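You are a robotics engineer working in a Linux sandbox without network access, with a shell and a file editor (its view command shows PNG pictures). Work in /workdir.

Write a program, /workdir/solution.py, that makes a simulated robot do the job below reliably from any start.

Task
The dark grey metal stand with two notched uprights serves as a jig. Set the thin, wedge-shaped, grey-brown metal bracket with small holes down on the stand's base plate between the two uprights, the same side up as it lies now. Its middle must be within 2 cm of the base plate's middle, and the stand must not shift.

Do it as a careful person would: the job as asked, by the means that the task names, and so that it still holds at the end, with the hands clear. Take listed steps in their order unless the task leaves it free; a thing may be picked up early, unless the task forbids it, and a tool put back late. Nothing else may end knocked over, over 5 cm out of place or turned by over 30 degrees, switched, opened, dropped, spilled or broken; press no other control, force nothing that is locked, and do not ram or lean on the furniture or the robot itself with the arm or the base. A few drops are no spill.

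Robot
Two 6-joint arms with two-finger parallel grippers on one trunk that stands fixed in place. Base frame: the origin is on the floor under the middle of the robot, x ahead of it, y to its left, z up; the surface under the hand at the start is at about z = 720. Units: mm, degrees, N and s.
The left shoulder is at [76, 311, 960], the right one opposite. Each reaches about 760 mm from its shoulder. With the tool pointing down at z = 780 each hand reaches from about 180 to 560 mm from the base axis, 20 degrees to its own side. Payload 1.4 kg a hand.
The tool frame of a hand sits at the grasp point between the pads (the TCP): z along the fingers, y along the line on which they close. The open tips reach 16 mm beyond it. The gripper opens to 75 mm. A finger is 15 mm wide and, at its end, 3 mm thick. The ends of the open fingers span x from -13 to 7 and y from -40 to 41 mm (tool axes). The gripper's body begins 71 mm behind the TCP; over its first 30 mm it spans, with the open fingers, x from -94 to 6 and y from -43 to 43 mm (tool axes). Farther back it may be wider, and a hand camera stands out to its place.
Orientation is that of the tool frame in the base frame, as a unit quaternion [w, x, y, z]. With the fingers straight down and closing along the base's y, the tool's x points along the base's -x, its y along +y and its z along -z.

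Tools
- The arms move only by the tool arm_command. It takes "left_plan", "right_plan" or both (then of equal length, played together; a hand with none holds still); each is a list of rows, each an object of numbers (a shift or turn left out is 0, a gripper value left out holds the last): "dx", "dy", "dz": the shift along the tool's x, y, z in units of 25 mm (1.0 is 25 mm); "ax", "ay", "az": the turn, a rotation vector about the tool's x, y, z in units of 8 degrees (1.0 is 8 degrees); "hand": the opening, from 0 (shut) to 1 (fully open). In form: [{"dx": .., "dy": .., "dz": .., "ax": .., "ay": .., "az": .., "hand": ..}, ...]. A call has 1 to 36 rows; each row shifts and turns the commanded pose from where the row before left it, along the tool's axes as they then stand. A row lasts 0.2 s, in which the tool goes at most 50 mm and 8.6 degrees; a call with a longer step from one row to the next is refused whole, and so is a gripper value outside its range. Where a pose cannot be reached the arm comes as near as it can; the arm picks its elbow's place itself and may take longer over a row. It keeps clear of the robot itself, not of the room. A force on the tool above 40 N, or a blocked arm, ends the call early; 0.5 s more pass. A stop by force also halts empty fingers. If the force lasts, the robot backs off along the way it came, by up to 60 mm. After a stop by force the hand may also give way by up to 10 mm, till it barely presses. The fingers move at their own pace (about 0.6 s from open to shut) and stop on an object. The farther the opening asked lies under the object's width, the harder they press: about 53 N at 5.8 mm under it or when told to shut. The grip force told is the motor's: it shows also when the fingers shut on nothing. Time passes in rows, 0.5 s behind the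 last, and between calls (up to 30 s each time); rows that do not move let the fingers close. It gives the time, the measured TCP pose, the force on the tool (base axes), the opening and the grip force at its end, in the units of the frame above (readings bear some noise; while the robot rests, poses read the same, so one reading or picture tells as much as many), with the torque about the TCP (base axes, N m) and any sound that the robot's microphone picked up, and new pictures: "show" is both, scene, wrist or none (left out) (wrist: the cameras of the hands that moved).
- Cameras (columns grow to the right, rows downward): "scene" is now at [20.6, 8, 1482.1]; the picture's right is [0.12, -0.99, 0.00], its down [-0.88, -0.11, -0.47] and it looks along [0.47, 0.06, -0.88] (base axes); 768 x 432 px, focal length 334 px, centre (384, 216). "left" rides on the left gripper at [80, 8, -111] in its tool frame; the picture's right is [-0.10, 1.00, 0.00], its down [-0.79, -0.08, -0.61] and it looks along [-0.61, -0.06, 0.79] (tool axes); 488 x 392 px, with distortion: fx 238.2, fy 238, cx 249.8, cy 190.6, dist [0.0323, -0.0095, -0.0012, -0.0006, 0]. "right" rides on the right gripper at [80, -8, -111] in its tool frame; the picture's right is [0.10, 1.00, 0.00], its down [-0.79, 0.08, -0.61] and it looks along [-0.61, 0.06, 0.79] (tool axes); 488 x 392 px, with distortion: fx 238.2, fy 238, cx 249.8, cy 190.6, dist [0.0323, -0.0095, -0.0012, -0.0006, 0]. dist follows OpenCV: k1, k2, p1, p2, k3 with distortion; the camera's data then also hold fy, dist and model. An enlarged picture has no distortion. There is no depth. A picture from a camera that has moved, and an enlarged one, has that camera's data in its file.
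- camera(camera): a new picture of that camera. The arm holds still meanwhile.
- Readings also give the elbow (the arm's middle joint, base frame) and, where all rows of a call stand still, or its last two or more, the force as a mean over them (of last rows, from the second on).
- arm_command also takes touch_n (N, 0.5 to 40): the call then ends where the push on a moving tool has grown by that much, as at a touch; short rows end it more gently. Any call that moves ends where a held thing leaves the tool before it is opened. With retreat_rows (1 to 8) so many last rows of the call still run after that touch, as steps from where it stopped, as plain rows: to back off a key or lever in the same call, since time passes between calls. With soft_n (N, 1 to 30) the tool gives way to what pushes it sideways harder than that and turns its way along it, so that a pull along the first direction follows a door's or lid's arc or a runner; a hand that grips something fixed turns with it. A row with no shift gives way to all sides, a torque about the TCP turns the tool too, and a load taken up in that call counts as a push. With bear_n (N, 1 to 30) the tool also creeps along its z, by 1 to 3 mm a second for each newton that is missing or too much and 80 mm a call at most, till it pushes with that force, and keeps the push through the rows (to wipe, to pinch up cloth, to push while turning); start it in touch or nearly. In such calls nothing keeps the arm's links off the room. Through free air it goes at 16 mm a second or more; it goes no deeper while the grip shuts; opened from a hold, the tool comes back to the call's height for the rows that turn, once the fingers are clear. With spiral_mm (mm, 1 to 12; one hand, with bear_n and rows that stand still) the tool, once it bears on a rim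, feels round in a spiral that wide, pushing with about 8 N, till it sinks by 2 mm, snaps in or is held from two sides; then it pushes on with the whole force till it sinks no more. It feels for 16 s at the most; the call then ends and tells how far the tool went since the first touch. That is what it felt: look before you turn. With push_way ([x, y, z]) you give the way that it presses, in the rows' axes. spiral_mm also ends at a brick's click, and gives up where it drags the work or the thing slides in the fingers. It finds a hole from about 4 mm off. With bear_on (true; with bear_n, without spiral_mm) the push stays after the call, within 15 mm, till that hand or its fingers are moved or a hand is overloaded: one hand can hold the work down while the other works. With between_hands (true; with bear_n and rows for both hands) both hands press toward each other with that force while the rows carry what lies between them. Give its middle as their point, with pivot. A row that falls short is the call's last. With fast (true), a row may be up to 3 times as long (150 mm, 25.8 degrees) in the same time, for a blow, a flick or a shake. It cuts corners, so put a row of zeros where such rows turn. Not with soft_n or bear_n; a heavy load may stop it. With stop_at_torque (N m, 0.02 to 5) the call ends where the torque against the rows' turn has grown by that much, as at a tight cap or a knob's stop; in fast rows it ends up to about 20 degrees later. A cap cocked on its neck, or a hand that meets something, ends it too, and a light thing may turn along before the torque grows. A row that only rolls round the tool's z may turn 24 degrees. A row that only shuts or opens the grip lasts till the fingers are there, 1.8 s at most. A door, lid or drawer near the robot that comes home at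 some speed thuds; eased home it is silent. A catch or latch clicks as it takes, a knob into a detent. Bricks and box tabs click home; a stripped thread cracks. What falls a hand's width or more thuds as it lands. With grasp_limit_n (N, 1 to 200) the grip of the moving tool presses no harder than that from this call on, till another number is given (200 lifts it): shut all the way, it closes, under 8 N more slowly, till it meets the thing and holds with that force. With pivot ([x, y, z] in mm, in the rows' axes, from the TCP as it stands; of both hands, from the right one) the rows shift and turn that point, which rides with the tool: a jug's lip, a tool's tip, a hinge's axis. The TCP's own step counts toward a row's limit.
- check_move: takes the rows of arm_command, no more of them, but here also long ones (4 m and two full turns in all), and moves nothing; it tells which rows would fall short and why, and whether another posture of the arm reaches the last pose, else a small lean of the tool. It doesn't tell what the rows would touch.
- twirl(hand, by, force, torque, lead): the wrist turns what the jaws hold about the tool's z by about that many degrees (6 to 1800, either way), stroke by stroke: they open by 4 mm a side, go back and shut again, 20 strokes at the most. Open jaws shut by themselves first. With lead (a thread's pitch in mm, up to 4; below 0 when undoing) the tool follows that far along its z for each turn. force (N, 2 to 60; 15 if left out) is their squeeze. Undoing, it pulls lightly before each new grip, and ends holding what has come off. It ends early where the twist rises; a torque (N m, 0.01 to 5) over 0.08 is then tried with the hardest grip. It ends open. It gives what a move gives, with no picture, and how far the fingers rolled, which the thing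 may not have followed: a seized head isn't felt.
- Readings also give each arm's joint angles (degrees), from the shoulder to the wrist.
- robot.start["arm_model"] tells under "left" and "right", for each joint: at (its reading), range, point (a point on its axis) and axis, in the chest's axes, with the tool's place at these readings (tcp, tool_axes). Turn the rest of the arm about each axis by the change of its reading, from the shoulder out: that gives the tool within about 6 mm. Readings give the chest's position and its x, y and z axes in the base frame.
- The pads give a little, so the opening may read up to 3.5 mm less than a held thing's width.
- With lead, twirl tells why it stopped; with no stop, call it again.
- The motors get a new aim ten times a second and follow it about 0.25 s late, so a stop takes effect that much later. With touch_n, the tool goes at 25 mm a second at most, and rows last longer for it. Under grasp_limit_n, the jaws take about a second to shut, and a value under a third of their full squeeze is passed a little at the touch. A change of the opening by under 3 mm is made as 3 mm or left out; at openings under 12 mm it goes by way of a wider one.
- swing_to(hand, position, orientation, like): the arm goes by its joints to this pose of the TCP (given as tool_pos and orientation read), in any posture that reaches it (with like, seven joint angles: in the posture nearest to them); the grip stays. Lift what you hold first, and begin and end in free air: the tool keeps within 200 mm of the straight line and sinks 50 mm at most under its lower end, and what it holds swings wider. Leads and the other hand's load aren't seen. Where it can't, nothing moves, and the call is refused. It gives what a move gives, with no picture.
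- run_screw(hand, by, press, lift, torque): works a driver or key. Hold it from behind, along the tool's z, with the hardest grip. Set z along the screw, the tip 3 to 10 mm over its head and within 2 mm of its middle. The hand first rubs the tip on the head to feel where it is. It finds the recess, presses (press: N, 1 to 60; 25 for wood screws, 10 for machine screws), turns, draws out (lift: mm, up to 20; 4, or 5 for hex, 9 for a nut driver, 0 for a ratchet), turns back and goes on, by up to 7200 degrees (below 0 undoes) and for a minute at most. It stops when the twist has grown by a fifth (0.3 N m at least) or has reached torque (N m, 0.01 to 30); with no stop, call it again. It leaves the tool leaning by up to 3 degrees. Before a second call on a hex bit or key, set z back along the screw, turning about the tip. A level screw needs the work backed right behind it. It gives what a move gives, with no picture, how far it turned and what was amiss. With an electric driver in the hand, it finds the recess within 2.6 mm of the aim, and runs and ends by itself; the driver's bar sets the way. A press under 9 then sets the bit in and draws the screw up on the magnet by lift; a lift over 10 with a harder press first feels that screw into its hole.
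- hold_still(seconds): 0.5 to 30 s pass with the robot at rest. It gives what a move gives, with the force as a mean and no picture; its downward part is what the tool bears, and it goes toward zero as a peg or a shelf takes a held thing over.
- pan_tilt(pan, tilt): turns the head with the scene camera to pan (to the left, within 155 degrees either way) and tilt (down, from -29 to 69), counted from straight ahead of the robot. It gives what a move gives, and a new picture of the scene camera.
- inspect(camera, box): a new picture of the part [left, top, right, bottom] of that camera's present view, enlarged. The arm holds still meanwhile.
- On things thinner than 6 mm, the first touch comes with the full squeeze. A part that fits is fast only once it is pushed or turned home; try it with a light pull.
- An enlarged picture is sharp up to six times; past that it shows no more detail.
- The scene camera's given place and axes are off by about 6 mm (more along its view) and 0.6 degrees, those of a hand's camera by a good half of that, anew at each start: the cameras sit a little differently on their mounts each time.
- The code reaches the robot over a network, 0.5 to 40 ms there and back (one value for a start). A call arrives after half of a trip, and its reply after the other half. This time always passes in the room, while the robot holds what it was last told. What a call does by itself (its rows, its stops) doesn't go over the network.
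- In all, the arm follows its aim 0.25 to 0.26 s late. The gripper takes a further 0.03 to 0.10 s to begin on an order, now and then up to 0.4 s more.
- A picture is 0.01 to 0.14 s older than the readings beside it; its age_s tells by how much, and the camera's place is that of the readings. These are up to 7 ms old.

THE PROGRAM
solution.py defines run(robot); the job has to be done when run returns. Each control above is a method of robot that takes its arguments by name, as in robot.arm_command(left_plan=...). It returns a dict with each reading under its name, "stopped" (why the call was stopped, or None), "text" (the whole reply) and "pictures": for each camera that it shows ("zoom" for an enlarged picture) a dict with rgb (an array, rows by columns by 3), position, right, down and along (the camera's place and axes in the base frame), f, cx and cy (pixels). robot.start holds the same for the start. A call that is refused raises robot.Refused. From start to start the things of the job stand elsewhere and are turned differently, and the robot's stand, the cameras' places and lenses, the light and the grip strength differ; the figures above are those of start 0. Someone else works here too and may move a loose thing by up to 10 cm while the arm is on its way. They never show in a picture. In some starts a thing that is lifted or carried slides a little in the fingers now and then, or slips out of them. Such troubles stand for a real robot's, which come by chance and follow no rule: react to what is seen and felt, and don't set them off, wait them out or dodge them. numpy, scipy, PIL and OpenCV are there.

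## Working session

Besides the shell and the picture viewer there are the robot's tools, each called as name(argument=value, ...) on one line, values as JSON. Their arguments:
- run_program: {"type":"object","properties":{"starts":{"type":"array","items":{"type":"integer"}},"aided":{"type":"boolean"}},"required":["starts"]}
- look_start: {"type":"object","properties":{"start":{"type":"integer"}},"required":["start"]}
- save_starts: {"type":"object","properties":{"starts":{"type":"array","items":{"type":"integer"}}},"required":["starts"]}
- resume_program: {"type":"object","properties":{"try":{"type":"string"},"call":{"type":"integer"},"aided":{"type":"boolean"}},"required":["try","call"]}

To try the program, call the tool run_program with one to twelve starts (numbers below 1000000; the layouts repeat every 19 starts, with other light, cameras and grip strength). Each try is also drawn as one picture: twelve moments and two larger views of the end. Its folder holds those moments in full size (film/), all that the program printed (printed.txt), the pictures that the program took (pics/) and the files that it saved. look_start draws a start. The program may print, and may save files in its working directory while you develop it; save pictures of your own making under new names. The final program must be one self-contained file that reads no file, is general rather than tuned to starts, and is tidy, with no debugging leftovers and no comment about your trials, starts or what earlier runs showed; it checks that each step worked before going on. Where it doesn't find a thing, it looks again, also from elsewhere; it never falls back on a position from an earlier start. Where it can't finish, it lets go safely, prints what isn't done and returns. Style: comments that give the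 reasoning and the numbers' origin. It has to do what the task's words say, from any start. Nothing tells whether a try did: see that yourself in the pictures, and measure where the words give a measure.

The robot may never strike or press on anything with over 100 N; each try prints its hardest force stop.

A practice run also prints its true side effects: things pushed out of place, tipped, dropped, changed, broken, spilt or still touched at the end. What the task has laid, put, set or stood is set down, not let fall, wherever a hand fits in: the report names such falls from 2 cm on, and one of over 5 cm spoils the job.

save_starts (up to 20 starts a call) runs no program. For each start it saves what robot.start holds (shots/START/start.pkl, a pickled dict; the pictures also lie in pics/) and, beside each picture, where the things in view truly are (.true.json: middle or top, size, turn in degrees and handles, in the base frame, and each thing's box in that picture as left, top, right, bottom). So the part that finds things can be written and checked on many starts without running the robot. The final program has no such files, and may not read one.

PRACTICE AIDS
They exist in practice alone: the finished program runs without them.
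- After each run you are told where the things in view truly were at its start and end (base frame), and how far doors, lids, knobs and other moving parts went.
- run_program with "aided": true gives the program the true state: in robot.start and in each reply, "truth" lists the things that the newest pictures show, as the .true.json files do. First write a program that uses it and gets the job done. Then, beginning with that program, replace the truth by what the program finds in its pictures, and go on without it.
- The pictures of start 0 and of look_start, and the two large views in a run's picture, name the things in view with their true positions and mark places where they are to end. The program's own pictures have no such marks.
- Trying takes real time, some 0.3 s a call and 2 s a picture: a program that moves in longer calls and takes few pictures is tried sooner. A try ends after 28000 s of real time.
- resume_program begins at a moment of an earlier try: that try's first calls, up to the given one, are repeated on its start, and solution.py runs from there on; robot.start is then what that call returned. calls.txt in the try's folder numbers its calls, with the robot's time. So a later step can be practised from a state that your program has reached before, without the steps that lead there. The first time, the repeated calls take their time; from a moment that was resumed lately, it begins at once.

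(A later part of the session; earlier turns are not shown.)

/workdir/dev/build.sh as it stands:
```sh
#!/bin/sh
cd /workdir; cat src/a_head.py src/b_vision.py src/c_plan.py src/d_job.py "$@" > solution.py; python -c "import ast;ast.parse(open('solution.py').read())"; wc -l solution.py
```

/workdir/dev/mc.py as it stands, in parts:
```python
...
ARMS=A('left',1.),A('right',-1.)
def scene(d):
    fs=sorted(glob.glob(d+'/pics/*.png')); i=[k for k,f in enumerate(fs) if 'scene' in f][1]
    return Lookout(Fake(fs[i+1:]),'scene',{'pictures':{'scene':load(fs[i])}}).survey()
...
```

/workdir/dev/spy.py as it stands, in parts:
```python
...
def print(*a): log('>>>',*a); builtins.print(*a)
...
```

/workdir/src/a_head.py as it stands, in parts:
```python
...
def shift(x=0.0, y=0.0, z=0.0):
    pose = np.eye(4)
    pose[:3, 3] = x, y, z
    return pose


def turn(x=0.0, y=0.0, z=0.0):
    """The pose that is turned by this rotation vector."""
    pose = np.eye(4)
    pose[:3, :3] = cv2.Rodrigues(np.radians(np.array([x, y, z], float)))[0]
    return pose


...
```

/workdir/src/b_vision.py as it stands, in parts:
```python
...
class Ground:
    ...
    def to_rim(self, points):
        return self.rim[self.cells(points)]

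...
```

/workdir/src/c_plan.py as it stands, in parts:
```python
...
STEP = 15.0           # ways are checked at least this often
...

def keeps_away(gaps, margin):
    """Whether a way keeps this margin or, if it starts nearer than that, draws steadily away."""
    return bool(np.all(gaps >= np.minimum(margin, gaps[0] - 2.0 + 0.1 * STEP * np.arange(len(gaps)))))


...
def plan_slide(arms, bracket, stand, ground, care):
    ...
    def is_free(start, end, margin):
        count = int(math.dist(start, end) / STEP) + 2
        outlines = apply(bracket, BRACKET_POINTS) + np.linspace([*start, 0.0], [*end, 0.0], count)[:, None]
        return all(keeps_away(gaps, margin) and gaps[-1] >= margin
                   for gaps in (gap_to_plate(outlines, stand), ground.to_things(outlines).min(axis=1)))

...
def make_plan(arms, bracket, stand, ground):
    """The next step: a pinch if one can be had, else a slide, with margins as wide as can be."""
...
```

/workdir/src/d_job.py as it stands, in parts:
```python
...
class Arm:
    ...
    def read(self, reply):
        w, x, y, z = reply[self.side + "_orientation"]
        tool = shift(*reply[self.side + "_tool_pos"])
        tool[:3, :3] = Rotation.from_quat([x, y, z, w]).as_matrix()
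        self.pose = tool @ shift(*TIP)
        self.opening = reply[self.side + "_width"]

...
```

```bash
cd /workdir && cat dev/mc.py; ls dev; sed -n 88,118p runs/020_start61/log.txt | cut -c1-150
```

```text
exec(open('dev/data.py').read())
exec(open('src/c_plan.py').read())
exec(open('src/d_job.py').read())
import json,time,multiprocessing as mp
cv2.setNumThreads(1)
def load(f):
    j=json.load(open(f[:-4]+'.json')); j['rgb']=cv2.imread(f)[:,:,::-1]; return j
class Fake:
    def __init__(s,fs): s.fs=list(fs)
    def inspect(s,**k): return {'pictures':{'zoom':load(s.fs.pop(0))}}
class A:
    def __init__(s,side,sign): s.side=side; s.sign=sign; s.tried=[]
    def offset(s): return np.zeros(3)
ARMS=A('left',1.),A('right',-1.)
def scene(d):
    fs=sorted(glob.glob(d+'/pics/*.png')); i=[k for k,f in enumerate(fs) if 'scene' in f][1]
    return Lookout(Fake(fs[i+1:]),'scene',{'pictures':{'scene':load(fs[i])}}).survey()
def one(d):
    stand0,b0,g=scene(d); rng=np.random.default_rng(abs(hash(d))%1000); out=[]
    for k in range(int(sys.argv[1])):
        for _ in range(500):
            r,a=rng.uniform(30,100),rng.uniform(0,6.283); m=shift(r*np.cos(a),r*np.sin(a))
            if k%4==3: stand,b=m@stand0@turn(z=rng.uniform(-15,15)),b0
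            else: stand,b=stand0,m@b0@turn(z=rng.uniform(-1,1)*float(sys.argv[2]))
            pts=apply(b,BRACKET_POINTS); sp=apply(stand,np.array([[x,y,0] for x in np.linspace(-99,99,12) for y in(-34,0,34)]))
            if gap_to_plate(pts,stand)>3 and ((g.to_rim(sp).min()>0 and g.to_things(sp).min()>3) if k%4==3 else (g.to_rim(pts).min()>0 and g.to_things(pts).min()>5)): break
        else:
            print(d,k,'no sample',flush=True); continue
        b1=b; seq=''; tm=0
        for n in range(8):
            t=time.time(); p=make_plan(ARMS,b,stand,g); tm=max(tm,time.time()-t)
            if p is None: seq+='X'; break
            if isinstance(p,Pinch): seq+='P'; break
            seq+='s'; L=np.linalg.norm(p.way)
            b=shift(*(p.way*rng.uniform(.85,1)+rng.normal(0,5,2)))@b@turn(z=rng.normal(0,.08*L))
            if g.to_rim(b[:3,3])<10: seq+='F'; break
        out.append((d[9:],k%4==3,seq,round(tm,1),b1[:2,3].round().tolist(),round(yaw_of(b1)),stand[:2,3].round().tolist(),b[:2,3].round().tolist(),round(yaw_of(b)))); print(out[-1],flush=True)
    return out
if __name__=='__main__':
    ds=sorted(glob.glob('runs/011_*'))+[f'runs/012_start{n}' for n in range(55,62)]
    R=sum(mp.Pool().map(one,ds,1),[])
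    import collections
    print(collections.Counter((r[1],r[2]) for r in R)); print('max time',sorted(r[3] for r in R)[-5:])
    for r in R:
        if r[2][-1]!='P': print(r)
build.sh
cal.py
cal2.py
cover.py
data.py
e1.py
e2.py
e3.py
e4.py
e4b.py
e5.py
fault1.py
fault2.py
fault3.py
fault4.py
gm.py
held.py
held2.py
lib.py
mc.py
mc_tr.py
mont.py
mv.py
spy.py
stub.py
sum.py
t1.py
t2.py
t3.py
t4.py
t5.py
t6.py
tg.py
tp.py
tp2.py
tv1.py
tv10.py
tv11.py
tv2.py
tv3.py
tv4.py
tv5.py
tv6.py
tv7.py
tv8.py
tv9.py
    see 16 bracket 1 match 1.56 [ 277.9 -114.9  720. ] -138 vs guess [-0.7 -0.9  0. ] [ 0.   0.  -1.5]
SURVEY scene [ 277.9 -114.9  720. ] -138 [ 313.6 -152.5] -135 rel [ -1.5 -51.9] 
PLAN ('Slide', ('right', 15, 88), array([100, 120]))
  54.3 right 18 [267.4, -136.0, 870.0] [0.0, -0.2, 3.1] 0.0 
       lag [-2.3  1.5 -2.7] h 135
  55.4 right 3 [278.4, -123.9, 825.0] [-1.0, 0.7, 1.9] 0.0 
       lag [-1.5 -0.5 -2.7] h 90
    see 17 bracket 1 match 1.56 [ 288.2 -115.   713.2] -134 vs guess [ 0.  -6.2 -2.7] [ 2.8 -1.9  3.2]
    bared 0.0
  56.9 right 4 [287.3, -105.0, 760.9] [-1.5, -2.8, 2.0] 0.0 
       lag [ 0.9  4.6 -0.6] h 26
  57.8 right 2 [288.7, -100.6, 743.9] [-0.4, -2.6, 2.6] 0.0 
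       lag [ 0.5  4.8 -0.2] h 9
    see 18 bracket 1 match 1.54 [ 288.3 -110.9  716.6] -133 vs guess [0.9 0.6 2.2] [ 1.5 -2.3  1.7]
  59.0 right 3 [293.5, -95.5, 737.1] [-3.9, -3.7, 7.2] 0.0 
       lag [-5.5 -0.6 -5.4] h 2
  59.7 right 1 [293.4, -95.8, 736.3] [-0.9, -1.9, 9.1] 0.0 
       lag [ -9.8  -4.  -10.7] h 1
    see 19 bracket 1 match 1.59 [ 290.7 -108.   717.3] -143 vs guess [-3.7 -0.2  1. ] [ 1.7 -1.  -9.7]
    offset [10.2  5.3 -6.1] miss [-0.7 -4.5 -3.1]
  63.5 right 16 [388.1, 20.9, 735.8] [-3.6, -3.6, 4.0] 0.0 
       lag [ -4.4  -0.5 -10.2] h 1
  64.2 right 1 [393.6, 25.9, 735.8] [-4.0, -4.0, 3.9] 0.0 
       lag [ -4.6  -2.1 -10.2] h 1
  66.6 right 9 [369.1, 10.7, 862.6] [1.5, 0.4, -1.6] 0.0 
       lag [-0.4  4.2  7.7] h 127
  70.9 right 19 [265.5, -340.5, 984.0] [2.3, 1.3, -1.3] 0.0 
       lag [-0.4  0.7  2. ] h 248
    see 20 plate 1 match 1.76 [ 318.6 -155.   719.1] -136 vs guess [ 0.2  1.2 -0.9] [ 0.3 -0.1  0.2]
    see 21 bracket 1 match 1.62 [359.9  22.  720. ] 157 vs guess [0.1 0.1 0. ] [-0.   0.  -2.7]
SURVEY scene [359.9  22.  720. ] 157 [ 317.3 -151. ] -136 rel [-151.1  -94.3] 
```

```bash
cd /workdir && cat > dev/mc_edge.py <<'EOF'
import sys
src=open('dev/mc.py').read().split("def one(d)")[0]
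if len(sys.argv)>1: src=src.replace("src/c_plan.py",sys.argv[1])
exec(src)
def one(d):
    stand,b0,g=scene(d); rng=np.random.default_rng(1); out=[]
    for side in (52,-52):
      for end in (0,180):
        b=stand@shift(0,side)@turn(z=end+rng.uniform(-8,8)); seq=[]; tm=0
        for n in range(6):
            t=time.time(); p=make_plan(ARMS,b,stand,g); tm=max(tm,time.time()-t)
            if p is None: seq.append('X'); break
            if isinstance(p,Pinch): seq.append('P'); break
            L=np.linalg.norm(p.way); w=stand[:2,:2].T@p.way
            seq.append((int(round(w[0])),int(round(w[1]*np.sign(side)))))
            b=shift(*(p.way*rng.uniform(.85,1)+rng.normal(0,3,2)))@b@turn(z=rng.normal(0,.08*L))
            if g.to_rim(b[:3,3])<10: seq.append('F'); break
        out.append((d[9:],side,end,seq,round(tm,1),int(g.to_rim((stand@shift(0,side))[:3,3]))))
    return out
if __name__=='__main__':
    ds=sorted(glob.glob('runs/011_*'))+[f'runs/012_start{n}' for n in range(55,62)]
    R=sum(mp.Pool().map(one,ds,1),[])
    for r in R:
        if r[3]!=['P']: print(r)
    print(len(R))
EOF
time python dev/mc_edge.py
```

```text
('start43', 52, 180, [(127, 42), 'P'], 0.2, 214)
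('start43', -52, 0, [(14, 42), 'P'], 0.1, 110)
('start44', 52, 180, [(156, 13), (57, -1), 'P'], 3.6, 260)
('start44', -52, 0, [(14, 43), 'P'], 0.1, 158)
('start45', 52, 180, [(14, 42), 'P'], 0.1, 124)
('start45', -52, 0, ['X'], 12.4, 23)
('start46', 52, 180, [(14, 43), 'P'], 0.1, 119)
('start46', -52, 0, ['X'], 10.7, 14)
('start47', 52, 180, [(14, 43), 'P'], 0.1, 211)
('start47', -52, 0, [(14, 42), 'P'], 0.1, 109)
('start48', 52, 180, [(14, 42), 'P'], 0.2, 149)
('start48', -52, 0, ['X'], 10.4, 46)
('start49', 52, 180, [(155, 15), (28, 28), 'P'], 0.3, 274)
('start49', -52, 0, [(14, 42), 'P'], 0.2, 172)
('start50', 52, 180, [(14, 42), 'P'], 0.2, 149)
('start50', -52, 0, ['X'], 10.3, 46)
('start51', 52, 180, [(14, 42), 'P'], 0.2, 177)
('start51', -52, 0, [(-156, 14), 'P'], 0.2, 74)
('start52', 52, 180, [(14, 43), 'P'], 0.1, 200)
('start52', -52, 0, [(14, 42), 'P'], 0.1, 96)
('start53', 52, 180, [(14, 43), 'P'], 0.2, 162)
('start53', -52, 0, [(-155, 15), 'P'], 2.5, 58)
('start54', 52, 180, ['X'], 17.0, 270)
('start54', -52, 0, [(14, 42), 'P'], 0.1, 179)
('start55', 52, 180, [(28, 28), 'P'], 7.0, 235)
('start55', -52, 0, [(14, 42), 'P'], 0.1, 133)
('start56', 52, 180, [(127, 43), 'P'], 0.2, 207)
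('start56', -52, 0, [(14, 42), 'P'], 0.1, 103)
('start57', 52, 180, [(14, 42), 'P'], 0.2, 194)
('start57', -52, 0, [(-14, 42), 'P'], 0.1, 95)
('start58', 52, 180, [(14, 43), 'P'], 0.2, 145)
('start58', -52, 0, ['X'], 11.3, 41)
('start59', 52, 180, [(14, 42), 'P'], 0.2, 145)
('start59', -52, 0, ['X'], 13.0, 41)
('start60', 52, 180, [(156, 14), (28, 28), 'P'], 0.2, 196)
('start60', -52, 0, [(-14, 42), 'P'], 0.1, 123)
('start61', 52, 180, [(14, 42), 'P'], 0.2, 166)
('start61', -52, 0, [(-156, 14), 'P'], 0.2, 69)
76
real	1m3.873s
user	2m3.652s
sys	0m0.597s
```

```bash
cd /workdir && python - <<'EOF'
s=open('src/c_plan.py').read()
s=s.replace('''def keeps_away(gaps, margin):
    """Whether a way keeps this margin or, if it starts nearer than that, draws steadily away."""
    return bool(np.all(gaps >= np.minimum(margin, gaps[0] - 2.0 + 0.1 * STEP * np.arange(len(gaps)))))
''','''def keeps_away(gaps, margin, slope=0.1):
    """Whether a way keeps this margin or, if it starts nearer than that, draws away at this slope."""
    return bool(np.all(gaps >= np.minimum(margin, gaps[0] - 2.0 + slope * STEP * np.arange(len(gaps)))))
''')
s=s.replace('''        return all(keeps_away(gaps, margin) and gaps[-1] >= margin
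''','''        # The bracket turns as it slides, so on a shallow way it would rub on what it lies against.
        return all(keeps_away(gaps, margin, 0.5 * care) and gaps[-1] >= margin
''')
open('dev/c_plan_b.py','w').write(s)
EOF
time python dev/mc_edge.py dev/c_plan_b.py
```

```text
('start43', 52, 180, [(71, 42), (-57, 0), 'P'], 1.8, 214)
('start43', -52, 0, [(14, 42), 'P'], 0.1, 110)
('start44', 52, 180, [(142, 27), (183, -44), (-99, -13), 'P'], 8.9, 260)
('start44', -52, 0, [(14, 43), 'P'], 0.2, 158)
('start45', 52, 180, [(14, 42), 'P'], 0.1, 124)
('start45', -52, 0, ['X'], 13.6, 23)
('start46', 52, 180, [(14, 43), 'P'], 0.1, 119)
('start46', -52, 0, ['X'], 11.9, 14)
('start47', 52, 180, [(14, 43), 'P'], 0.2, 211)
('start47', -52, 0, [(14, 42), 'P'], 0.1, 109)
('start48', 52, 180, [(14, 42), 'P'], 0.2, 149)
('start48', -52, 0, ['X'], 11.7, 46)
('start49', 52, 180, [(155, 15), (28, 28), 'P'], 12.4, 274)
('start49', -52, 0, [(14, 42), 'P'], 0.2, 172)
('start50', 52, 180, [(14, 42), 'P'], 0.2, 149)
('start50', -52, 0, ['X'], 12.3, 46)
('start51', 52, 180, [(14, 42), 'P'], 0.2, 177)
('start51', -52, 0, [(28, 28), 'P'], 2.0, 74)
('start52', 52, 180, [(14, 43), 'P'], 0.1, 200)
('start52', -52, 0, [(14, 42), 'P'], 0.1, 96)
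('start53', 52, 180, [(14, 43), 'P'], 0.2, 162)
('start53', -52, 0, [(127, 13), (57, 0), 'P'], 9.1, 58)
('start54', 52, 180, ['X'], 18.6, 270)
('start54', -52, 0, [(14, 42), 'P'], 0.1, 179)
('start55', 52, 180, [(28, 28), 'P'], 3.1, 235)
('start55', -52, 0, [(14, 42), 'P'], 0.1, 133)
('start56', 52, 180, [(71, 43), (-57, 0), 'P'], 2.0, 207)
('start56', -52, 0, [(14, 42), 'P'], 0.2, 103)
('start57', 52, 180, [(14, 42), 'P'], 0.2, 194)
('start57', -52, 0, [(-14, 42), 'P'], 0.1, 95)
('start58', 52, 180, [(14, 43), 'P'], 0.2, 145)
('start58', -52, 0, ['X'], 12.1, 41)
('start59', 52, 180, [(14, 42), 'P'], 0.2, 145)
('start59', -52, 0, ['X'], 13.4, 41)
('start60', 52, 180, [(99, 43), (71, -14), 'P'], 3.3, 196)
('start60', -52, 0, [(-14, 42), 'P'], 0.1, 123)
('start61', 52, 180, [(14, 42), 'P'], 0.1, 166)
('start61', -52, 0, [(-113, 28), (-71, -14), 'P'], 2.3, 69)
76
real	1m29.791s
user	2m49.756s
sys	0m0.713s
```

```bash
cd /workdir && cat > dev/nominal.py <<'EOF'
import sys
src=open('dev/mc.py').read().split("def one(d)")[0]
src=src.replace("src/c_plan.py",sys.argv[1])
exec(src)
def one(d):
    stand,b,g=scene(d); seq=[]; t=time.time()
    for n in range(6):
        p=make_plan(ARMS,b,stand,g)
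        if p is None: seq.append('X'); break
        if isinstance(p,Pinch): seq.append(('P',p.arm.side,len(p.route))); break
        seq.append((p.arm.side,p.way.tolist())); b=shift(*p.way)@b
    return d[9:],seq
if __name__=='__main__':
    ds=sorted(glob.glob('runs/011_*'))+[f'runs/012_start{n}' for n in range(55,62)]
    for r in mp.Pool().map(one,ds,1): print(r)
EOF
python dev/nominal.py src/c_plan.py > /tmp/n_a.txt; python dev/nominal.py dev/c_plan_b.py > /tmp/n_b.txt; cat /tmp/n_a.txt; echo DIFF; diff /tmp/n_a.txt /tmp/n_b.txt
cp src/c_plan.py old/c_plan_before_slope.py; cp dev/c_plan_b.py src/c_plan.py; time python dev/mc.py 20 30 | tail -12
```

```text
('start43', [('P', 'right', 3)])
('start44', [('P', 'right', 3)])
('start45', [('P', 'right', 3)])
('start46', [('P', 'right', 3)])
('start47', [('left', [-40, 0]), ('P', 'right', 4)])
('start48', [('P', 'right', 3)])
('start49', [('left', [0, -60]), ('P', 'right', 3)])
('start50', [('left', [0, -160]), ('P', 'right', 3)])
('start51', [('P', 'right', 4)])
('start52', [('P', 'right', 3)])
('start53', [('left', [-60, -40]), ('P', 'right', 4)])
('start54', [('P', 'right', 4)])
('start55', [('right', [-60, 40]), ('P', 'right', 4)])
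('start56', [('left', [-120, -120]), ('P', 'right', 2)])
('start57', [('left', [-120, -120]), ('P', 'right', 4)])
('start58', [('left', [-60, -180]), ('P', 'right', 3)])
('start59', [('left', [-80, -60]), ('P', 'right', 4)])
('start60', [('left', [-40, -100]), ('P', 'right', 3)])
('start61', [('P', 'right', 4)])
DIFF
('start61', False, 'P', 0.0, [518.0, -4.0], -152, [314.0, -152.0], [518.0, -4.0], -152)
('start61', True, 'sP', 0.1, [482.0, -3.0], -135, [327.0, -217.0], [446.0, 0.0], -137)
('start61', False, 'P', 0.0, [412.0, 48.0], -140, [314.0, -152.0], [412.0, 48.0], -140)
('start61', False, 'P', 0.0, [389.0, 32.0], -147, [314.0, -152.0], [389.0, 32.0], -147)
('start61', False, 'P', 0.0, [414.0, -5.0], -118, [314.0, -152.0], [414.0, -5.0], -118)
('start61', True, 'P', 0.0, [482.0, -3.0], -135, [344.0, -85.0], [482.0, -3.0], -135)
('start53', False, 'ssP', 7.5, [723.0, 75.0], -110, [497.0, -97.0], [614.0, -135.0], -106)
('start53', False, 'sP', 13.9, [626.0, 17.0], -134, [497.0, -97.0], [571.0, 48.0], -138)
('start53', True, 'sP', 0.1, [627.0, 94.0], -136, [564.0, -129.0], [555.0, 34.0], -126)
Counter({(False, 'sP'): 139, (False, 'P'): 105, (True, 'sP'): 42, (True, 'P'): 37, (False, 'ssP'): 31, (True, 'ssP'): 10, (False, 'sssP'): 8, (True, 'sssP'): 4, (False, 'sssssP'): 2, (True, 'ssssP'): 1, (True, 'X'): 1})
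max time [13.3, 13.7, 13.9, 17.7, 39.6]
('start60', True, 'X', 5.5, [605.0, 117.0], -135, [636.0, -50.0], [605.0, 117.0], -135)
real	3m45.614s
user	6m50.796s
sys	0m0.791s
```

```bash
cd /workdir && dev/build.sh && awk 'length>120' solution.py | wc -l; grep -n -i -E "log\(|spy|pickle|open\(|truth|start [0-9]|trial|debug" solution.py; python -m pyflakes solution.py 2>&1 | head; python - <<'EOF'
import random
random.seed(5)
res=list(range(19))+[0,9,12,17,5]
L=[19*random.randrange(10,52000)+r for r in res]
print(L[:12]); print(L[12:])
EOF
```

```text
940 solution.py
0
192:        red, green, blue = cv2.split(np.log(smooth + 8.0))  # the offset tames the grain in the dark
python3.13: No module named pyflakes
[775808, 318251, 923839, 446617, 859925, 921486, 812085, 660181, 36298, 579984, 966407, 310300]
[808291, 64765, 195505, 141166, 463141, 584267, 307229, 474297, 677264, 127160, 714854, 310655]
```

run_program(starts=[775808,318251,923839,446617,859925,921486,812085,660181,36298,579984,966407,310300])

```text
start 775808: the program ran to its end; ended at 95 s after 102 calls; force stops 0; side effects: none; picture: runs/021_start775808/film.png
truly, at the start (base frame, mm): bent shield plate middle [626.0, 188.0, 722.0], turned -135.0 degrees; soldering iron rest middle [349.0, -160.0, 753.0], turned -45.0 degrees; solder sucker plunger middle [482.0, -260.0, 730.0], slid to -0.0 (shut 0.0, open 36.0); solder sucker release button middle [518.0, -224.0, 743.0], slid to -0.0 (shut 0.0, open 3.0); red meter probe middle [422.0, -342.0, 727.0], turned -135.0 degrees; blue solder sucker middle [560.0, -183.0, 730.0], turned -135.0 degrees; black meter probe middle [450.0, -370.0, 727.0], turned -135.0 degrees; block battery middle [643.0, -205.0, 744.0], turned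 -125.0 degrees; red test lead middle [473.0, -437.0, 725.0]; multimeter dial middle [643.0, -332.0, 757.0], turned to 0.0 degrees (shut 0.0, open 180.0); black test lead middle [509.0, -454.0, 724.0]; small flux brush middle [655.0, -61.0, 724.0], turned -133.0 degrees; teal multimeter middle [651.0, -339.0, 741.0], turned -135.0 degrees; flux tin lid middle [693.0, -99.0, 739.0], turned -135.0 degrees; tin of flux paste middle [693.0, -99.0, 730.0], turned -135.0 degrees; reel of solder wire middle [741.0, -229.0, 737.0], turned -135.0 degrees
truly, at the end (base frame, mm): bent shield plate middle [351.0, -160.0, 730.0], turned -140.0 degrees; soldering iron rest middle [349.0, -160.0, 753.0], turned -45.0 degrees; red meter probe middle [422.0, -342.0, 727.0], turned -135.0 degrees; black meter probe middle [450.0, -370.0, 727.0], turned -135.0 degrees; solder sucker plunger middle [482.0, -260.0, 730.0], slid to -0.0 (shut 0.0, open 36.0); red test lead middle [473.0, -437.0, 725.0]; black test lead middle [509.0, -454.0, 724.0]; blue solder sucker middle [560.0, -183.0, 730.0], turned -135.0 degrees; multimeter dial middle [643.0, -332.0, 757.0], turned to 0.0 degrees (shut 0.0, open 180.0)
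truly, parts that move: solder sucker plunger slides from 0 (shut) to 36 (open) mm: -0 at the start, -0 to -0 on the way, -0 at the end; solder sucker release button slides from 0 (shut) to 3 (open) mm: -0 at the start, -0 to -0 on the way, -0 at the end; multimeter dial turns from 0 (shut) to 180 (open) degrees: 0 at the start, 0 to 0 on the way, 0 at the end; red strip switch turns from -12 (shut) to 12 (open) degrees: -12 at the start, -12 to -12 on the way, -12 at the end
Looking again: the bracket lies 17 mm from where it was thought to be.
Done: the bracket lies on the base plate, 5 mm from its middle.

start 318251: the program ran to its end; ended at 154 s after 164 calls; force stops 0; side effects: none; picture: runs/021_start318251/film.png
truly, at the start (base frame, mm): bent shield plate middle [657.0, 114.0, 722.0], turned -135.0 degrees; soldering iron rest middle [361.0, -144.0, 753.0], turned -45.0 degrees; solder sucker plunger middle [482.0, -331.0, 730.0], slid to -0.0 (shut 0.0, open 36.0); blue solder sucker middle [560.0, -253.0, 730.0], turned -135.0 degrees; red meter probe middle [422.0, -413.0, 727.0], turned -135.0 degrees; black meter probe middle [450.0, -441.0, 727.0], turned -135.0 degrees; block battery middle [643.0, -276.0, 744.0], turned -125.0 degrees; small flux brush middle [655.0, -132.0, 724.0], turned -133.0 degrees; red test lead middle [473.0, -507.0, 725.0]; flux tin lid middle [693.0, -170.0, 739.0], turned -135.0 degrees; tin of flux paste middle [693.0, -170.0, 730.0], turned -135.0 degrees; teal multimeter middle [651.0, -410.0, 741.0], turned -135.0 degrees; black test lead middle [509.0, -525.0, 724.0]
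truly, at the end (base frame, mm): bent shield plate middle [359.0, -144.0, 730.0], turned -133.0 degrees; soldering iron rest middle [361.0, -144.0, 753.0], turned -45.0 degrees; red meter probe middle [422.0, -413.0, 727.0], turned -135.0 degrees; black meter probe middle [450.0, -441.0, 727.0], turned -135.0 degrees; solder sucker plunger middle [482.0, -331.0, 730.0], slid to -0.0 (shut 0.0, open 36.0); red test lead middle [473.0, -507.0, 725.0]; blue solder sucker middle [560.0, -253.0, 730.0], turned -135.0 degrees; black test lead middle [509.0, -525.0, 724.0]
truly, parts that move: solder sucker plunger slides from 0 (shut) to 36 (open) mm: -0 at the start, -0 to -0 on the way, -0 at the end; multimeter dial turns from 0 (shut) to 180 (open) degrees: 0 at the start, 0 to 0 on the way, 0 at the end; solder sucker release button slides from 0 (shut) to 3 (open) mm: -0 at the start, -0 to -0 on the way, -0 at the end; red strip switch turns from -12 (shut) to 12 (open) degrees: -12 at the start, -12 to -12 on the way, -12 at the end
Looking again: the hand was held up above the work.
Looking again: the fingertips keep missing their place on the bracket.
Looking again: the fingertips keep missing their place on the bracket.
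Done: the bracket lies on the base plate, 2 mm from its middle.

start 923839: the program ran to its end; ended at 82 s after 85 calls; force stops 0; side effects: none; picture: runs/021_start923839/film.png
truly, at the start (base frame, mm): bent shield plate middle [595.0, 120.0, 722.0], turned -135.0 degrees; soldering iron rest middle [347.0, -156.0, 753.0], turned -45.0 degrees; solder sucker plunger middle [482.0, -331.0, 730.0], slid to -0.0 (shut 0.0, open 36.0); blue solder sucker middle [560.0, -253.0, 730.0], turned -135.0 degrees; red meter probe middle [422.0, -413.0, 727.0], turned -135.0 degrees; black meter probe middle [450.0, -441.0, 727.0], turned -135.0 degrees; small flux brush middle [655.0, -132.0, 724.0], turned -133.0 degrees
truly, at the end (base frame, mm): bent shield plate middle [344.0, -151.0, 730.0], turned -133.0 degrees; soldering iron rest middle [347.0, -156.0, 753.0], turned -45.0 degrees; red meter probe middle [422.0, -413.0, 727.0], turned -135.0 degrees; black meter probe middle [450.0, -441.0, 727.0], turned -135.0 degrees; solder sucker plunger middle [482.0, -331.0, 730.0], slid to -0.0 (shut 0.0, open 36.0); red test lead middle [473.0, -507.0, 725.0]; blue solder sucker middle [560.0, -253.0, 730.0], turned -135.0 degrees; black test lead middle [509.0, -525.0, 724.0]
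truly, parts that move: solder sucker plunger slides from 0 (shut) to 36 (open) mm: -0 at the start, -0 to -0 on the way, -0 at the end; multimeter dial turns from 0 (shut) to 180 (open) degrees: 0 at the start, 0 to 0 on the way, 0 at the end; solder sucker release button slides from 0 (shut) to 3 (open) mm: -0 at the start, -0 to -0 on the way, -0 at the end; red strip switch turns from -12 (shut) to 12 (open) degrees: -12 at the start, -12 to -12 on the way, -12 at the end
Looking again: the bracket lies 15 mm from where it was thought to be.
Done: the bracket lies on the base plate, 7 mm from its middle.

start 446617: the program ran to its end; ended at 54 s after 56 calls; force stops 0; side effects: none; picture: runs/021_start446617/film.png
truly, at the start (base frame, mm): bent shield plate middle [596.0, 111.0, 722.0], turned -135.0 degrees; soldering iron rest middle [598.0, -93.0, 753.0], turned -45.0 degrees; solder sucker plunger middle [589.0, -295.0, 730.0], slid to -0.0 (shut 0.0, open 36.0); red meter probe middle [528.0, -377.0, 727.0], turned -135.0 degrees; blue solder sucker middle [666.0, -218.0, 730.0], turned -135.0 degrees
truly, at the end (base frame, mm): bent shield plate middle [598.0, -96.0, 730.0], turned -133.0 degrees; soldering iron rest middle [598.0, -93.0, 753.0], turned -45.0 degrees; red meter probe middle [528.0, -377.0, 727.0], turned -135.0 degrees; black meter probe middle [556.0, -406.0, 727.0], turned -135.0 degrees; solder sucker plunger middle [589.0, -295.0, 730.0], slid to -0.0 (shut 0.0, open 36.0); red test lead middle [580.0, -472.0, 725.0]
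truly, parts that move: solder sucker plunger slides from 0 (shut) to 36 (open) mm: -0 at the start, -0 to -0 on the way, -0 at the end; solder sucker release button slides from 0 (shut) to 3 (open) mm: -0 at the start, -0 to -0 on the way, -0 at the end; multimeter dial turns from 0 (shut) to 180 (open) degrees: 0 at the start, 0 to 0 on the way, 0 at the end
Done: the bracket lies on the base plate, 3 mm from its middle.

start 859925: the program ran to its end; ended at 36 s after 39 calls; force stops 0; side effects: none; picture: runs/021_start859925/film.png
truly, at the start (base frame, mm): bent shield plate middle [490.0, -5.0, 722.0], turned -135.0 degrees; soldering iron rest middle [321.0, -154.0, 753.0], turned -45.0 degrees; solder sucker plunger middle [447.0, -295.0, 730.0], slid to -0.0 (shut 0.0, open 36.0); blue solder sucker middle [524.0, -218.0, 730.0], turned -135.0 degrees; red meter probe middle [387.0, -378.0, 727.0], turned -135.0 degrees; black meter probe middle [415.0, -406.0, 727.0], turned -135.0 degrees; block battery middle [608.0, -240.0, 744.0], turned -125.0 degrees; small flux brush middle [619.0, -97.0, 724.0], turned -133.0 degrees; red test lead middle [438.0, -472.0, 725.0]; flux tin lid middle [658.0, -134.0, 739.0], turned -135.0 degrees; multimeter dial middle [607.0, -367.0, 757.0], turned to 0.0 degrees (shut 0.0, open 180.0)
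truly, at the end (base frame, mm): bent shield plate middle [321.0, -153.0, 730.0], turned -136.0 degrees; soldering iron rest middle [321.0, -154.0, 753.0], turned -45.0 degrees; red meter probe middle [387.0, -378.0, 727.0], turned -135.0 degrees; black meter probe middle [415.0, -406.0, 727.0], turned -135.0 degrees; solder sucker plunger middle [447.0, -295.0, 730.0], slid to -0.0 (shut 0.0, open 36.0); red test lead middle [438.0, -472.0, 725.0]; black test lead middle [474.0, -489.0, 724.0]; blue solder sucker middle [524.0, -218.0, 730.0], turned -135.0 degrees; multimeter dial middle [607.0, -367.0, 757.0], turned to 0.0 degrees (shut 0.0, open 180.0); teal multimeter middle [615.0, -375.0, 741.0], turned -135.0 degrees; block battery middle [608.0, -240.0, 744.0], turned -125.0 degrees
truly, parts that move: solder sucker plunger slides from 0 (shut) to 36 (open) mm: -0 at the start, -0 to -0 on the way, -0 at the end; multimeter dial turns from 0 (shut) to 180 (open) degrees: 0 at the start, 0 to 0 on the way, 0 at the end; solder sucker release button slides from 0 (shut) to 3 (open) mm: -0 at the start, -0 to -0 on the way, -0 at the end
Done: the bracket lies on the base plate, 4 mm from its middle.

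start 921486: the program ran to its end; ended at 47 s after 51 calls; force stops 0; side effects: none; picture: runs/021_start921486/film.png
truly, at the start (base frame, mm): bent shield plate middle [513.0, 88.0, 722.0], turned -135.0 degrees; soldering iron rest middle [477.0, -125.0, 753.0], turned -45.0 degrees; solder sucker plunger middle [518.0, -295.0, 730.0], slid to -0.0 (shut 0.0, open 36.0); solder sucker release button middle [554.0, -259.0, 743.0], slid to -0.0 (shut 0.0, open 3.0); red meter probe middle [457.0, -378.0, 727.0], turned -135.0 degrees; blue solder sucker middle [595.0, -218.0, 730.0], turned -135.0 degrees; black meter probe middle [485.0, -406.0, 727.0], turned -135.0 degrees; small flux brush middle [690.0, -97.0, 724.0], turned -133.0 degrees
truly, at the end (base frame, mm): bent shield plate middle [478.0, -125.0, 730.0], turned -135.0 degrees; soldering iron rest middle [477.0, -125.0, 753.0], turned -45.0 degrees; red meter probe middle [457.0, -378.0, 727.0], turned -135.0 degrees; black meter probe middle [485.0, -406.0, 727.0], turned -135.0 degrees; solder sucker plunger middle [518.0, -295.0, 730.0], slid to -0.0 (shut 0.0, open 36.0); red test lead middle [509.0, -472.0, 725.0]; solder sucker release button middle [554.0, -259.0, 743.0], slid to -0.0 (shut 0.0, open 3.0); black test lead middle [545.0, -489.0, 724.0]; blue solder sucker middle [595.0, -218.0, 730.0], turned -135.0 degrees
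truly, parts that move: solder sucker plunger slides from 0 (shut) to 36 (open) mm: -0 at the start, -0 to -0 on the way, -0 at the end; solder sucker release button slides from 0 (shut) to 3 (open) mm: -0 at the start, -0 to -0 on the way, -0 at the end; multimeter dial turns from 0 (shut) to 180 (open) degrees: 0 at the start, 0 to 0 on the way, 0 at the end
Looking again: the bracket lies 22 mm from where it was thought to be.
Done: the bracket lies on the base plate, 3 mm from its middle.

start 812085: the program ran to its end; ended at 38 s after 40 calls; force stops 0; side effects: none; picture: runs/021_start812085/film.png
truly, at the start (base frame, mm): bent shield plate middle [523.0, 100.0, 722.0], turned -135.0 degrees; soldering iron rest middle [473.0, -196.0, 753.0], turned -45.0 degrees; red meter probe middle [457.0, -378.0, 727.0], turned -135.0 degrees; blue solder sucker middle [595.0, -218.0, 730.0], turned -135.0 degrees; black meter probe middle [485.0, -406.0, 727.0], turned -135.0 degrees
truly, at the end (base frame, mm): bent shield plate middle [475.0, -197.0, 730.0], turned -135.0 degrees; soldering iron rest middle [473.0, -196.0, 753.0], turned -45.0 degrees; red meter probe middle [457.0, -378.0, 727.0], turned -135.0 degrees; black meter probe middle [485.0, -406.0, 727.0], turned -135.0 degrees; solder sucker plunger middle [518.0, -295.0, 730.0], slid to -0.0 (shut 0.0, open 36.0); red test lead middle [509.0, -472.0, 725.0]; solder sucker release button middle [554.0, -259.0, 743.0], slid to -0.0 (shut 0.0, open 3.0); black test lead middle [545.0, -489.0, 724.0]; blue solder sucker middle [595.0, -218.0, 730.0], turned -135.0 degrees
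truly, parts that move: solder sucker plunger slides from 0 (shut) to 36 (open) mm: -0 at the start, -0 to -0 on the way, -0 at the end; solder sucker release button slides from 0 (shut) to 3 (open) mm: -0 at the start, -0 to -0 on the way, -0 at the end; multimeter dial turns from 0 (shut) to 180 (open) degrees: 0 at the start, 0 to 0 on the way, 0 at the end
Done: the bracket lies on the base plate, 5 mm from its middle.

start 660181: the program ran to its end; ended at 35 s after 40 calls; force stops 0; side effects: none; picture: runs/021_start660181/film.png
truly, at the start (base frame, mm): bent shield plate middle [536.0, -48.0, 722.0], turned -135.0 degrees; soldering iron rest middle [281.0, -127.0, 753.0], turned -45.0 degrees; solder sucker plunger middle [447.0, -295.0, 730.0], slid to -0.0 (shut 0.0, open 36.0); solder sucker release button middle [483.0, -259.0, 743.0], slid to -0.0 (shut 0.0, open 3.0); red meter probe middle [387.0, -378.0, 727.0], turned -135.0 degrees; black meter probe middle [415.0, -406.0, 727.0], turned -135.0 degrees; blue solder sucker middle [524.0, -218.0, 730.0], turned -135.0 degrees; small flux brush middle [619.0, -97.0, 724.0], turned -133.0 degrees; red test lead middle [438.0, -472.0, 725.0]; block battery middle [608.0, -240.0, 744.0], turned -125.0 degrees; multimeter dial middle [607.0, -367.0, 757.0], turned to 0.0 degrees (shut 0.0, open 180.0); black test lead middle [474.0, -489.0, 724.0]; flux tin lid middle [658.0, -134.0, 739.0], turned -135.0 degrees; teal multimeter middle [615.0, -375.0, 741.0], turned -135.0 degrees; tin of flux paste middle [658.0, -134.0, 730.0], turned -135.0 degrees
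truly, at the end (base frame, mm): bent shield plate middle [278.0, -128.0, 730.0], turned -137.0 degrees; soldering iron rest middle [281.0, -127.0, 753.0], turned -45.0 degrees; red meter probe middle [387.0, -378.0, 727.0], turned -135.0 degrees; black meter probe middle [415.0, -406.0, 727.0], turned -135.0 degrees; solder sucker plunger middle [447.0, -295.0, 730.0], slid to -0.0 (shut 0.0, open 36.0); solder sucker release button middle [483.0, -259.0, 743.0], slid to -0.0 (shut 0.0, open 3.0); red test lead middle [438.0, -472.0, 725.0]; black test lead middle [474.0, -489.0, 724.0]; blue solder sucker middle [524.0, -218.0, 730.0], turned -135.0 degrees; multimeter dial middle [607.0, -367.0, 757.0], turned to 0.0 degrees (shut 0.0, open 180.0); block battery middle [608.0, -240.0, 744.0], turned -125.0 degrees; teal multimeter middle [615.0, -375.0, 741.0], turned -135.0 degrees
truly, parts that move: solder sucker plunger slides from 0 (shut) to 36 (open) mm: -0 at the start, -0 to -0 on the way, -0 at the end; solder sucker release button slides from 0 (shut) to 3 (open) mm: -0 at the start, -0 to -0 on the way, -0 at the end; multimeter dial turns from 0 (shut) to 180 (open) degrees: 0 at the start, 0 to 0 on the way, 0 at the end
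Done: the bracket lies on the base plate, 2 mm from its middle.

start 36298: the program ran to its end; ended at 34 s after 38 calls; force stops 0; side effects: none; picture: runs/021_start36298/film.png
truly, at the start (base frame, mm): bent shield plate middle [518.0, -48.0, 722.0], turned -135.0 degrees; soldering iron rest middle [373.0, -23.0, 753.0], turned -45.0 degrees; solder sucker plunger middle [482.0, -260.0, 730.0], slid to -0.0 (shut 0.0, open 36.0); red meter probe middle [422.0, -342.0, 727.0], turned -135.0 degrees; blue solder sucker middle [560.0, -183.0, 730.0], turned -135.0 degrees; black meter probe middle [450.0, -370.0, 727.0], turned -135.0 degrees; block battery middle [644.0, -205.0, 744.0], turned -125.0 degrees; red test lead middle [473.0, -437.0, 725.0]; small flux brush middle [655.0, -61.0, 724.0], turned -133.0 degrees
truly, at the end (base frame, mm): bent shield plate middle [376.0, -22.0, 730.0], turned -136.0 degrees; soldering iron rest middle [373.0, -23.0, 753.0], turned -45.0 degrees; red meter probe middle [422.0, -342.0, 727.0], turned -135.0 degrees; black meter probe middle [450.0, -370.0, 727.0], turned -135.0 degrees; solder sucker plunger middle [482.0, -260.0, 730.0], slid to -0.0 (shut 0.0, open 36.0); red test lead middle [473.0, -437.0, 725.0]; black test lead middle [509.0, -454.0, 724.0]; blue solder sucker middle [560.0, -183.0, 730.0], turned -135.0 degrees; multimeter dial middle [643.0, -332.0, 757.0], turned to 0.0 degrees (shut 0.0, open 180.0)
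truly, parts that move: solder sucker plunger slides from 0 (shut) to 36 (open) mm: -0 at the start, -0 to -0 on the way, -0 at the end; multimeter dial turns from 0 (shut) to 180 (open) degrees: 0 at the start, 0 to 0 on the way, 0 at the end; solder sucker release button slides from 0 (shut) to 3 (open) mm: -0 at the start, -0 to -0 on the way, -0 at the end
Done: the bracket lies on the base plate, 6 mm from its middle.

start 579984: the program ran to its end; ended at 88 s after 96 calls; force stops 0; side effects: none; picture: runs/021_start579984/film.png
truly, at the start (base frame, mm): bent shield plate middle [571.0, 49.0, 722.0], turned -135.0 degrees; soldering iron rest middle [373.0, -226.0, 753.0], turned -45.0 degrees; solder sucker plunger middle [482.0, -331.0, 730.0], slid to -0.0 (shut 0.0, open 36.0); solder sucker release button middle [518.0, -295.0, 743.0], slid to -0.0 (shut 0.0, open 3.0); red meter probe middle [422.0, -413.0, 727.0], turned -135.0 degrees; blue solder sucker middle [560.0, -253.0, 730.0], turned -135.0 degrees; black meter probe middle [450.0, -441.0, 727.0], turned -135.0 degrees; block battery middle [643.0, -276.0, 744.0], turned -125.0 degrees; red test lead middle [473.0, -507.0, 725.0]; black test lead middle [509.0, -525.0, 724.0]; small flux brush middle [655.0, -132.0, 724.0], turned -133.0 degrees; teal multimeter middle [651.0, -410.0, 741.0], turned -135.0 degrees; flux tin lid middle [693.0, -170.0, 739.0], turned -135.0 degrees; tin of flux paste middle [693.0, -170.0, 730.0], turned -135.0 degrees; reel of solder wire middle [741.0, -300.0, 737.0], turned -135.0 degrees
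truly, at the end (base frame, mm): bent shield plate middle [370.0, -224.0, 730.0], turned -133.0 degrees; soldering iron rest middle [373.0, -226.0, 753.0], turned -45.0 degrees; red meter probe middle [422.0, -413.0, 727.0], turned -135.0 degrees; black meter probe middle [450.0, -441.0, 727.0], turned -135.0 degrees; solder sucker plunger middle [482.0, -331.0, 730.0], slid to -0.0 (shut 0.0, open 36.0); red test lead middle [473.0, -507.0, 725.0]; blue solder sucker middle [560.0, -253.0, 730.0], turned -135.0 degrees; black test lead middle [509.0, -525.0, 724.0]; multimeter dial middle [643.0, -402.0, 757.0], turned to 0.0 degrees (shut 0.0, open 180.0)
truly, parts that move: solder sucker plunger slides from 0 (shut) to 36 (open) mm: -0 at the start, -0 to -0 on the way, -0 at the end; solder sucker release button slides from 0 (shut) to 3 (open) mm: -0 at the start, -0 to -0 on the way, -0 at the end; multimeter dial turns from 0 (shut) to 180 (open) degrees: 0 at the start, 0 to 0 on the way, 0 at the end; red strip switch turns from -12 (shut) to 12 (open) degrees: -12 at the start, -12 to -12 on the way, -12 at the end
Looking again: the bracket lies 22 mm from where it was thought to be.
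Done: the bracket lies on the base plate, 5 mm from its middle.

start 966407: the program ran to its end; ended at 37 s after 42 calls; force stops 0; side effects: none; picture: runs/021_start966407/film.png
truly, at the start (base frame, mm): bent shield plate middle [602.0, -110.0, 722.0], turned -135.0 degrees; soldering iron rest middle [495.0, -85.0, 753.0], turned -45.0 degrees; solder sucker plunger middle [553.0, -331.0, 730.0], slid to -0.0 (shut 0.0, open 36.0); red meter probe middle [493.0, -413.0, 727.0], turned -135.0 degrees; blue solder sucker middle [630.0, -253.0, 730.0], turned -135.0 degrees; black meter probe middle [521.0, -441.0, 727.0], turned -135.0 degrees; red test lead middle [544.0, -507.0, 725.0]
truly, at the end (base frame, mm): bent shield plate middle [495.0, -86.0, 730.0], turned -134.0 degrees; soldering iron rest middle [495.0, -85.0, 753.0], turned -45.0 degrees; red meter probe middle [493.0, -413.0, 727.0], turned -135.0 degrees; black meter probe middle [521.0, -441.0, 727.0], turned -135.0 degrees; solder sucker plunger middle [553.0, -331.0, 730.0], slid to -0.0 (shut 0.0, open 36.0); red test lead middle [544.0, -507.0, 725.0]
truly, parts that move: solder sucker plunger slides from 0 (shut) to 36 (open) mm: -0 at the start, -0 to -0 on the way, -0 at the end; solder sucker release button slides from 0 (shut) to 3 (open) mm: -0 at the start, -0 to -0 on the way, -0 at the end; multimeter dial turns from 0 (shut) to 180 (open) degrees: 0 at the start, 0 to 0 on the way, 0 at the end
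Done: the bracket lies on the base plate, 3 mm from its middle.

start 310300: the program ran to its end; ended at 61 s after 63 calls; force stops 0; side effects: none; picture: runs/021_start310300/film.png
truly, at the start (base frame, mm): bent shield plate middle [589.0, 105.0, 722.0], turned -135.0 degrees; soldering iron rest middle [503.0, -258.0, 753.0], turned -45.0 degrees; solder sucker plunger middle [518.0, -366.0, 730.0], slid to -0.0 (shut 0.0, open 36.0); blue solder sucker middle [595.0, -289.0, 730.0], turned -135.0 degrees; red meter probe middle [457.0, -448.0, 727.0], turned -135.0 degrees
truly, at the end (base frame, mm): bent shield plate middle [504.0, -257.0, 730.0], turned -133.0 degrees; soldering iron rest middle [503.0, -258.0, 753.0], turned -45.0 degrees; red meter probe middle [457.0, -448.0, 727.0], turned -135.0 degrees; solder sucker plunger middle [518.0, -366.0, 730.0], slid to -0.0 (shut 0.0, open 36.0); black meter probe middle [485.0, -476.0, 727.0], turned -135.0 degrees; solder sucker release button middle [554.0, -330.0, 743.0], slid to -0.0 (shut 0.0, open 3.0); red test lead middle [509.0, -543.0, 725.0]; blue solder sucker middle [595.0, -289.0, 730.0], turned -135.0 degrees; black test lead middle [545.0, -560.0, 724.0]
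truly, parts that move: solder sucker plunger slides from 0 (shut) to 36 (open) mm: -0 at the start, -0 to -0 on the way, -0 at the end; solder sucker release button slides from 0 (shut) to 3 (open) mm: -0 at the start, -0 to -0 on the way, -0 at the end; red strip switch turns from -12 (shut) to 12 (open) degrees: -12 at the start, -12 to -12 on the way, -12 at the end; multimeter dial turns from 0 (shut) to 180 (open) degrees: 0 at the start, 0 to 0 on the way, 0 at the end
Looking again: the bracket lies 17 mm from where it was thought to be.
Done: the bracket lies on the base plate, 5 mm from its middle.
```

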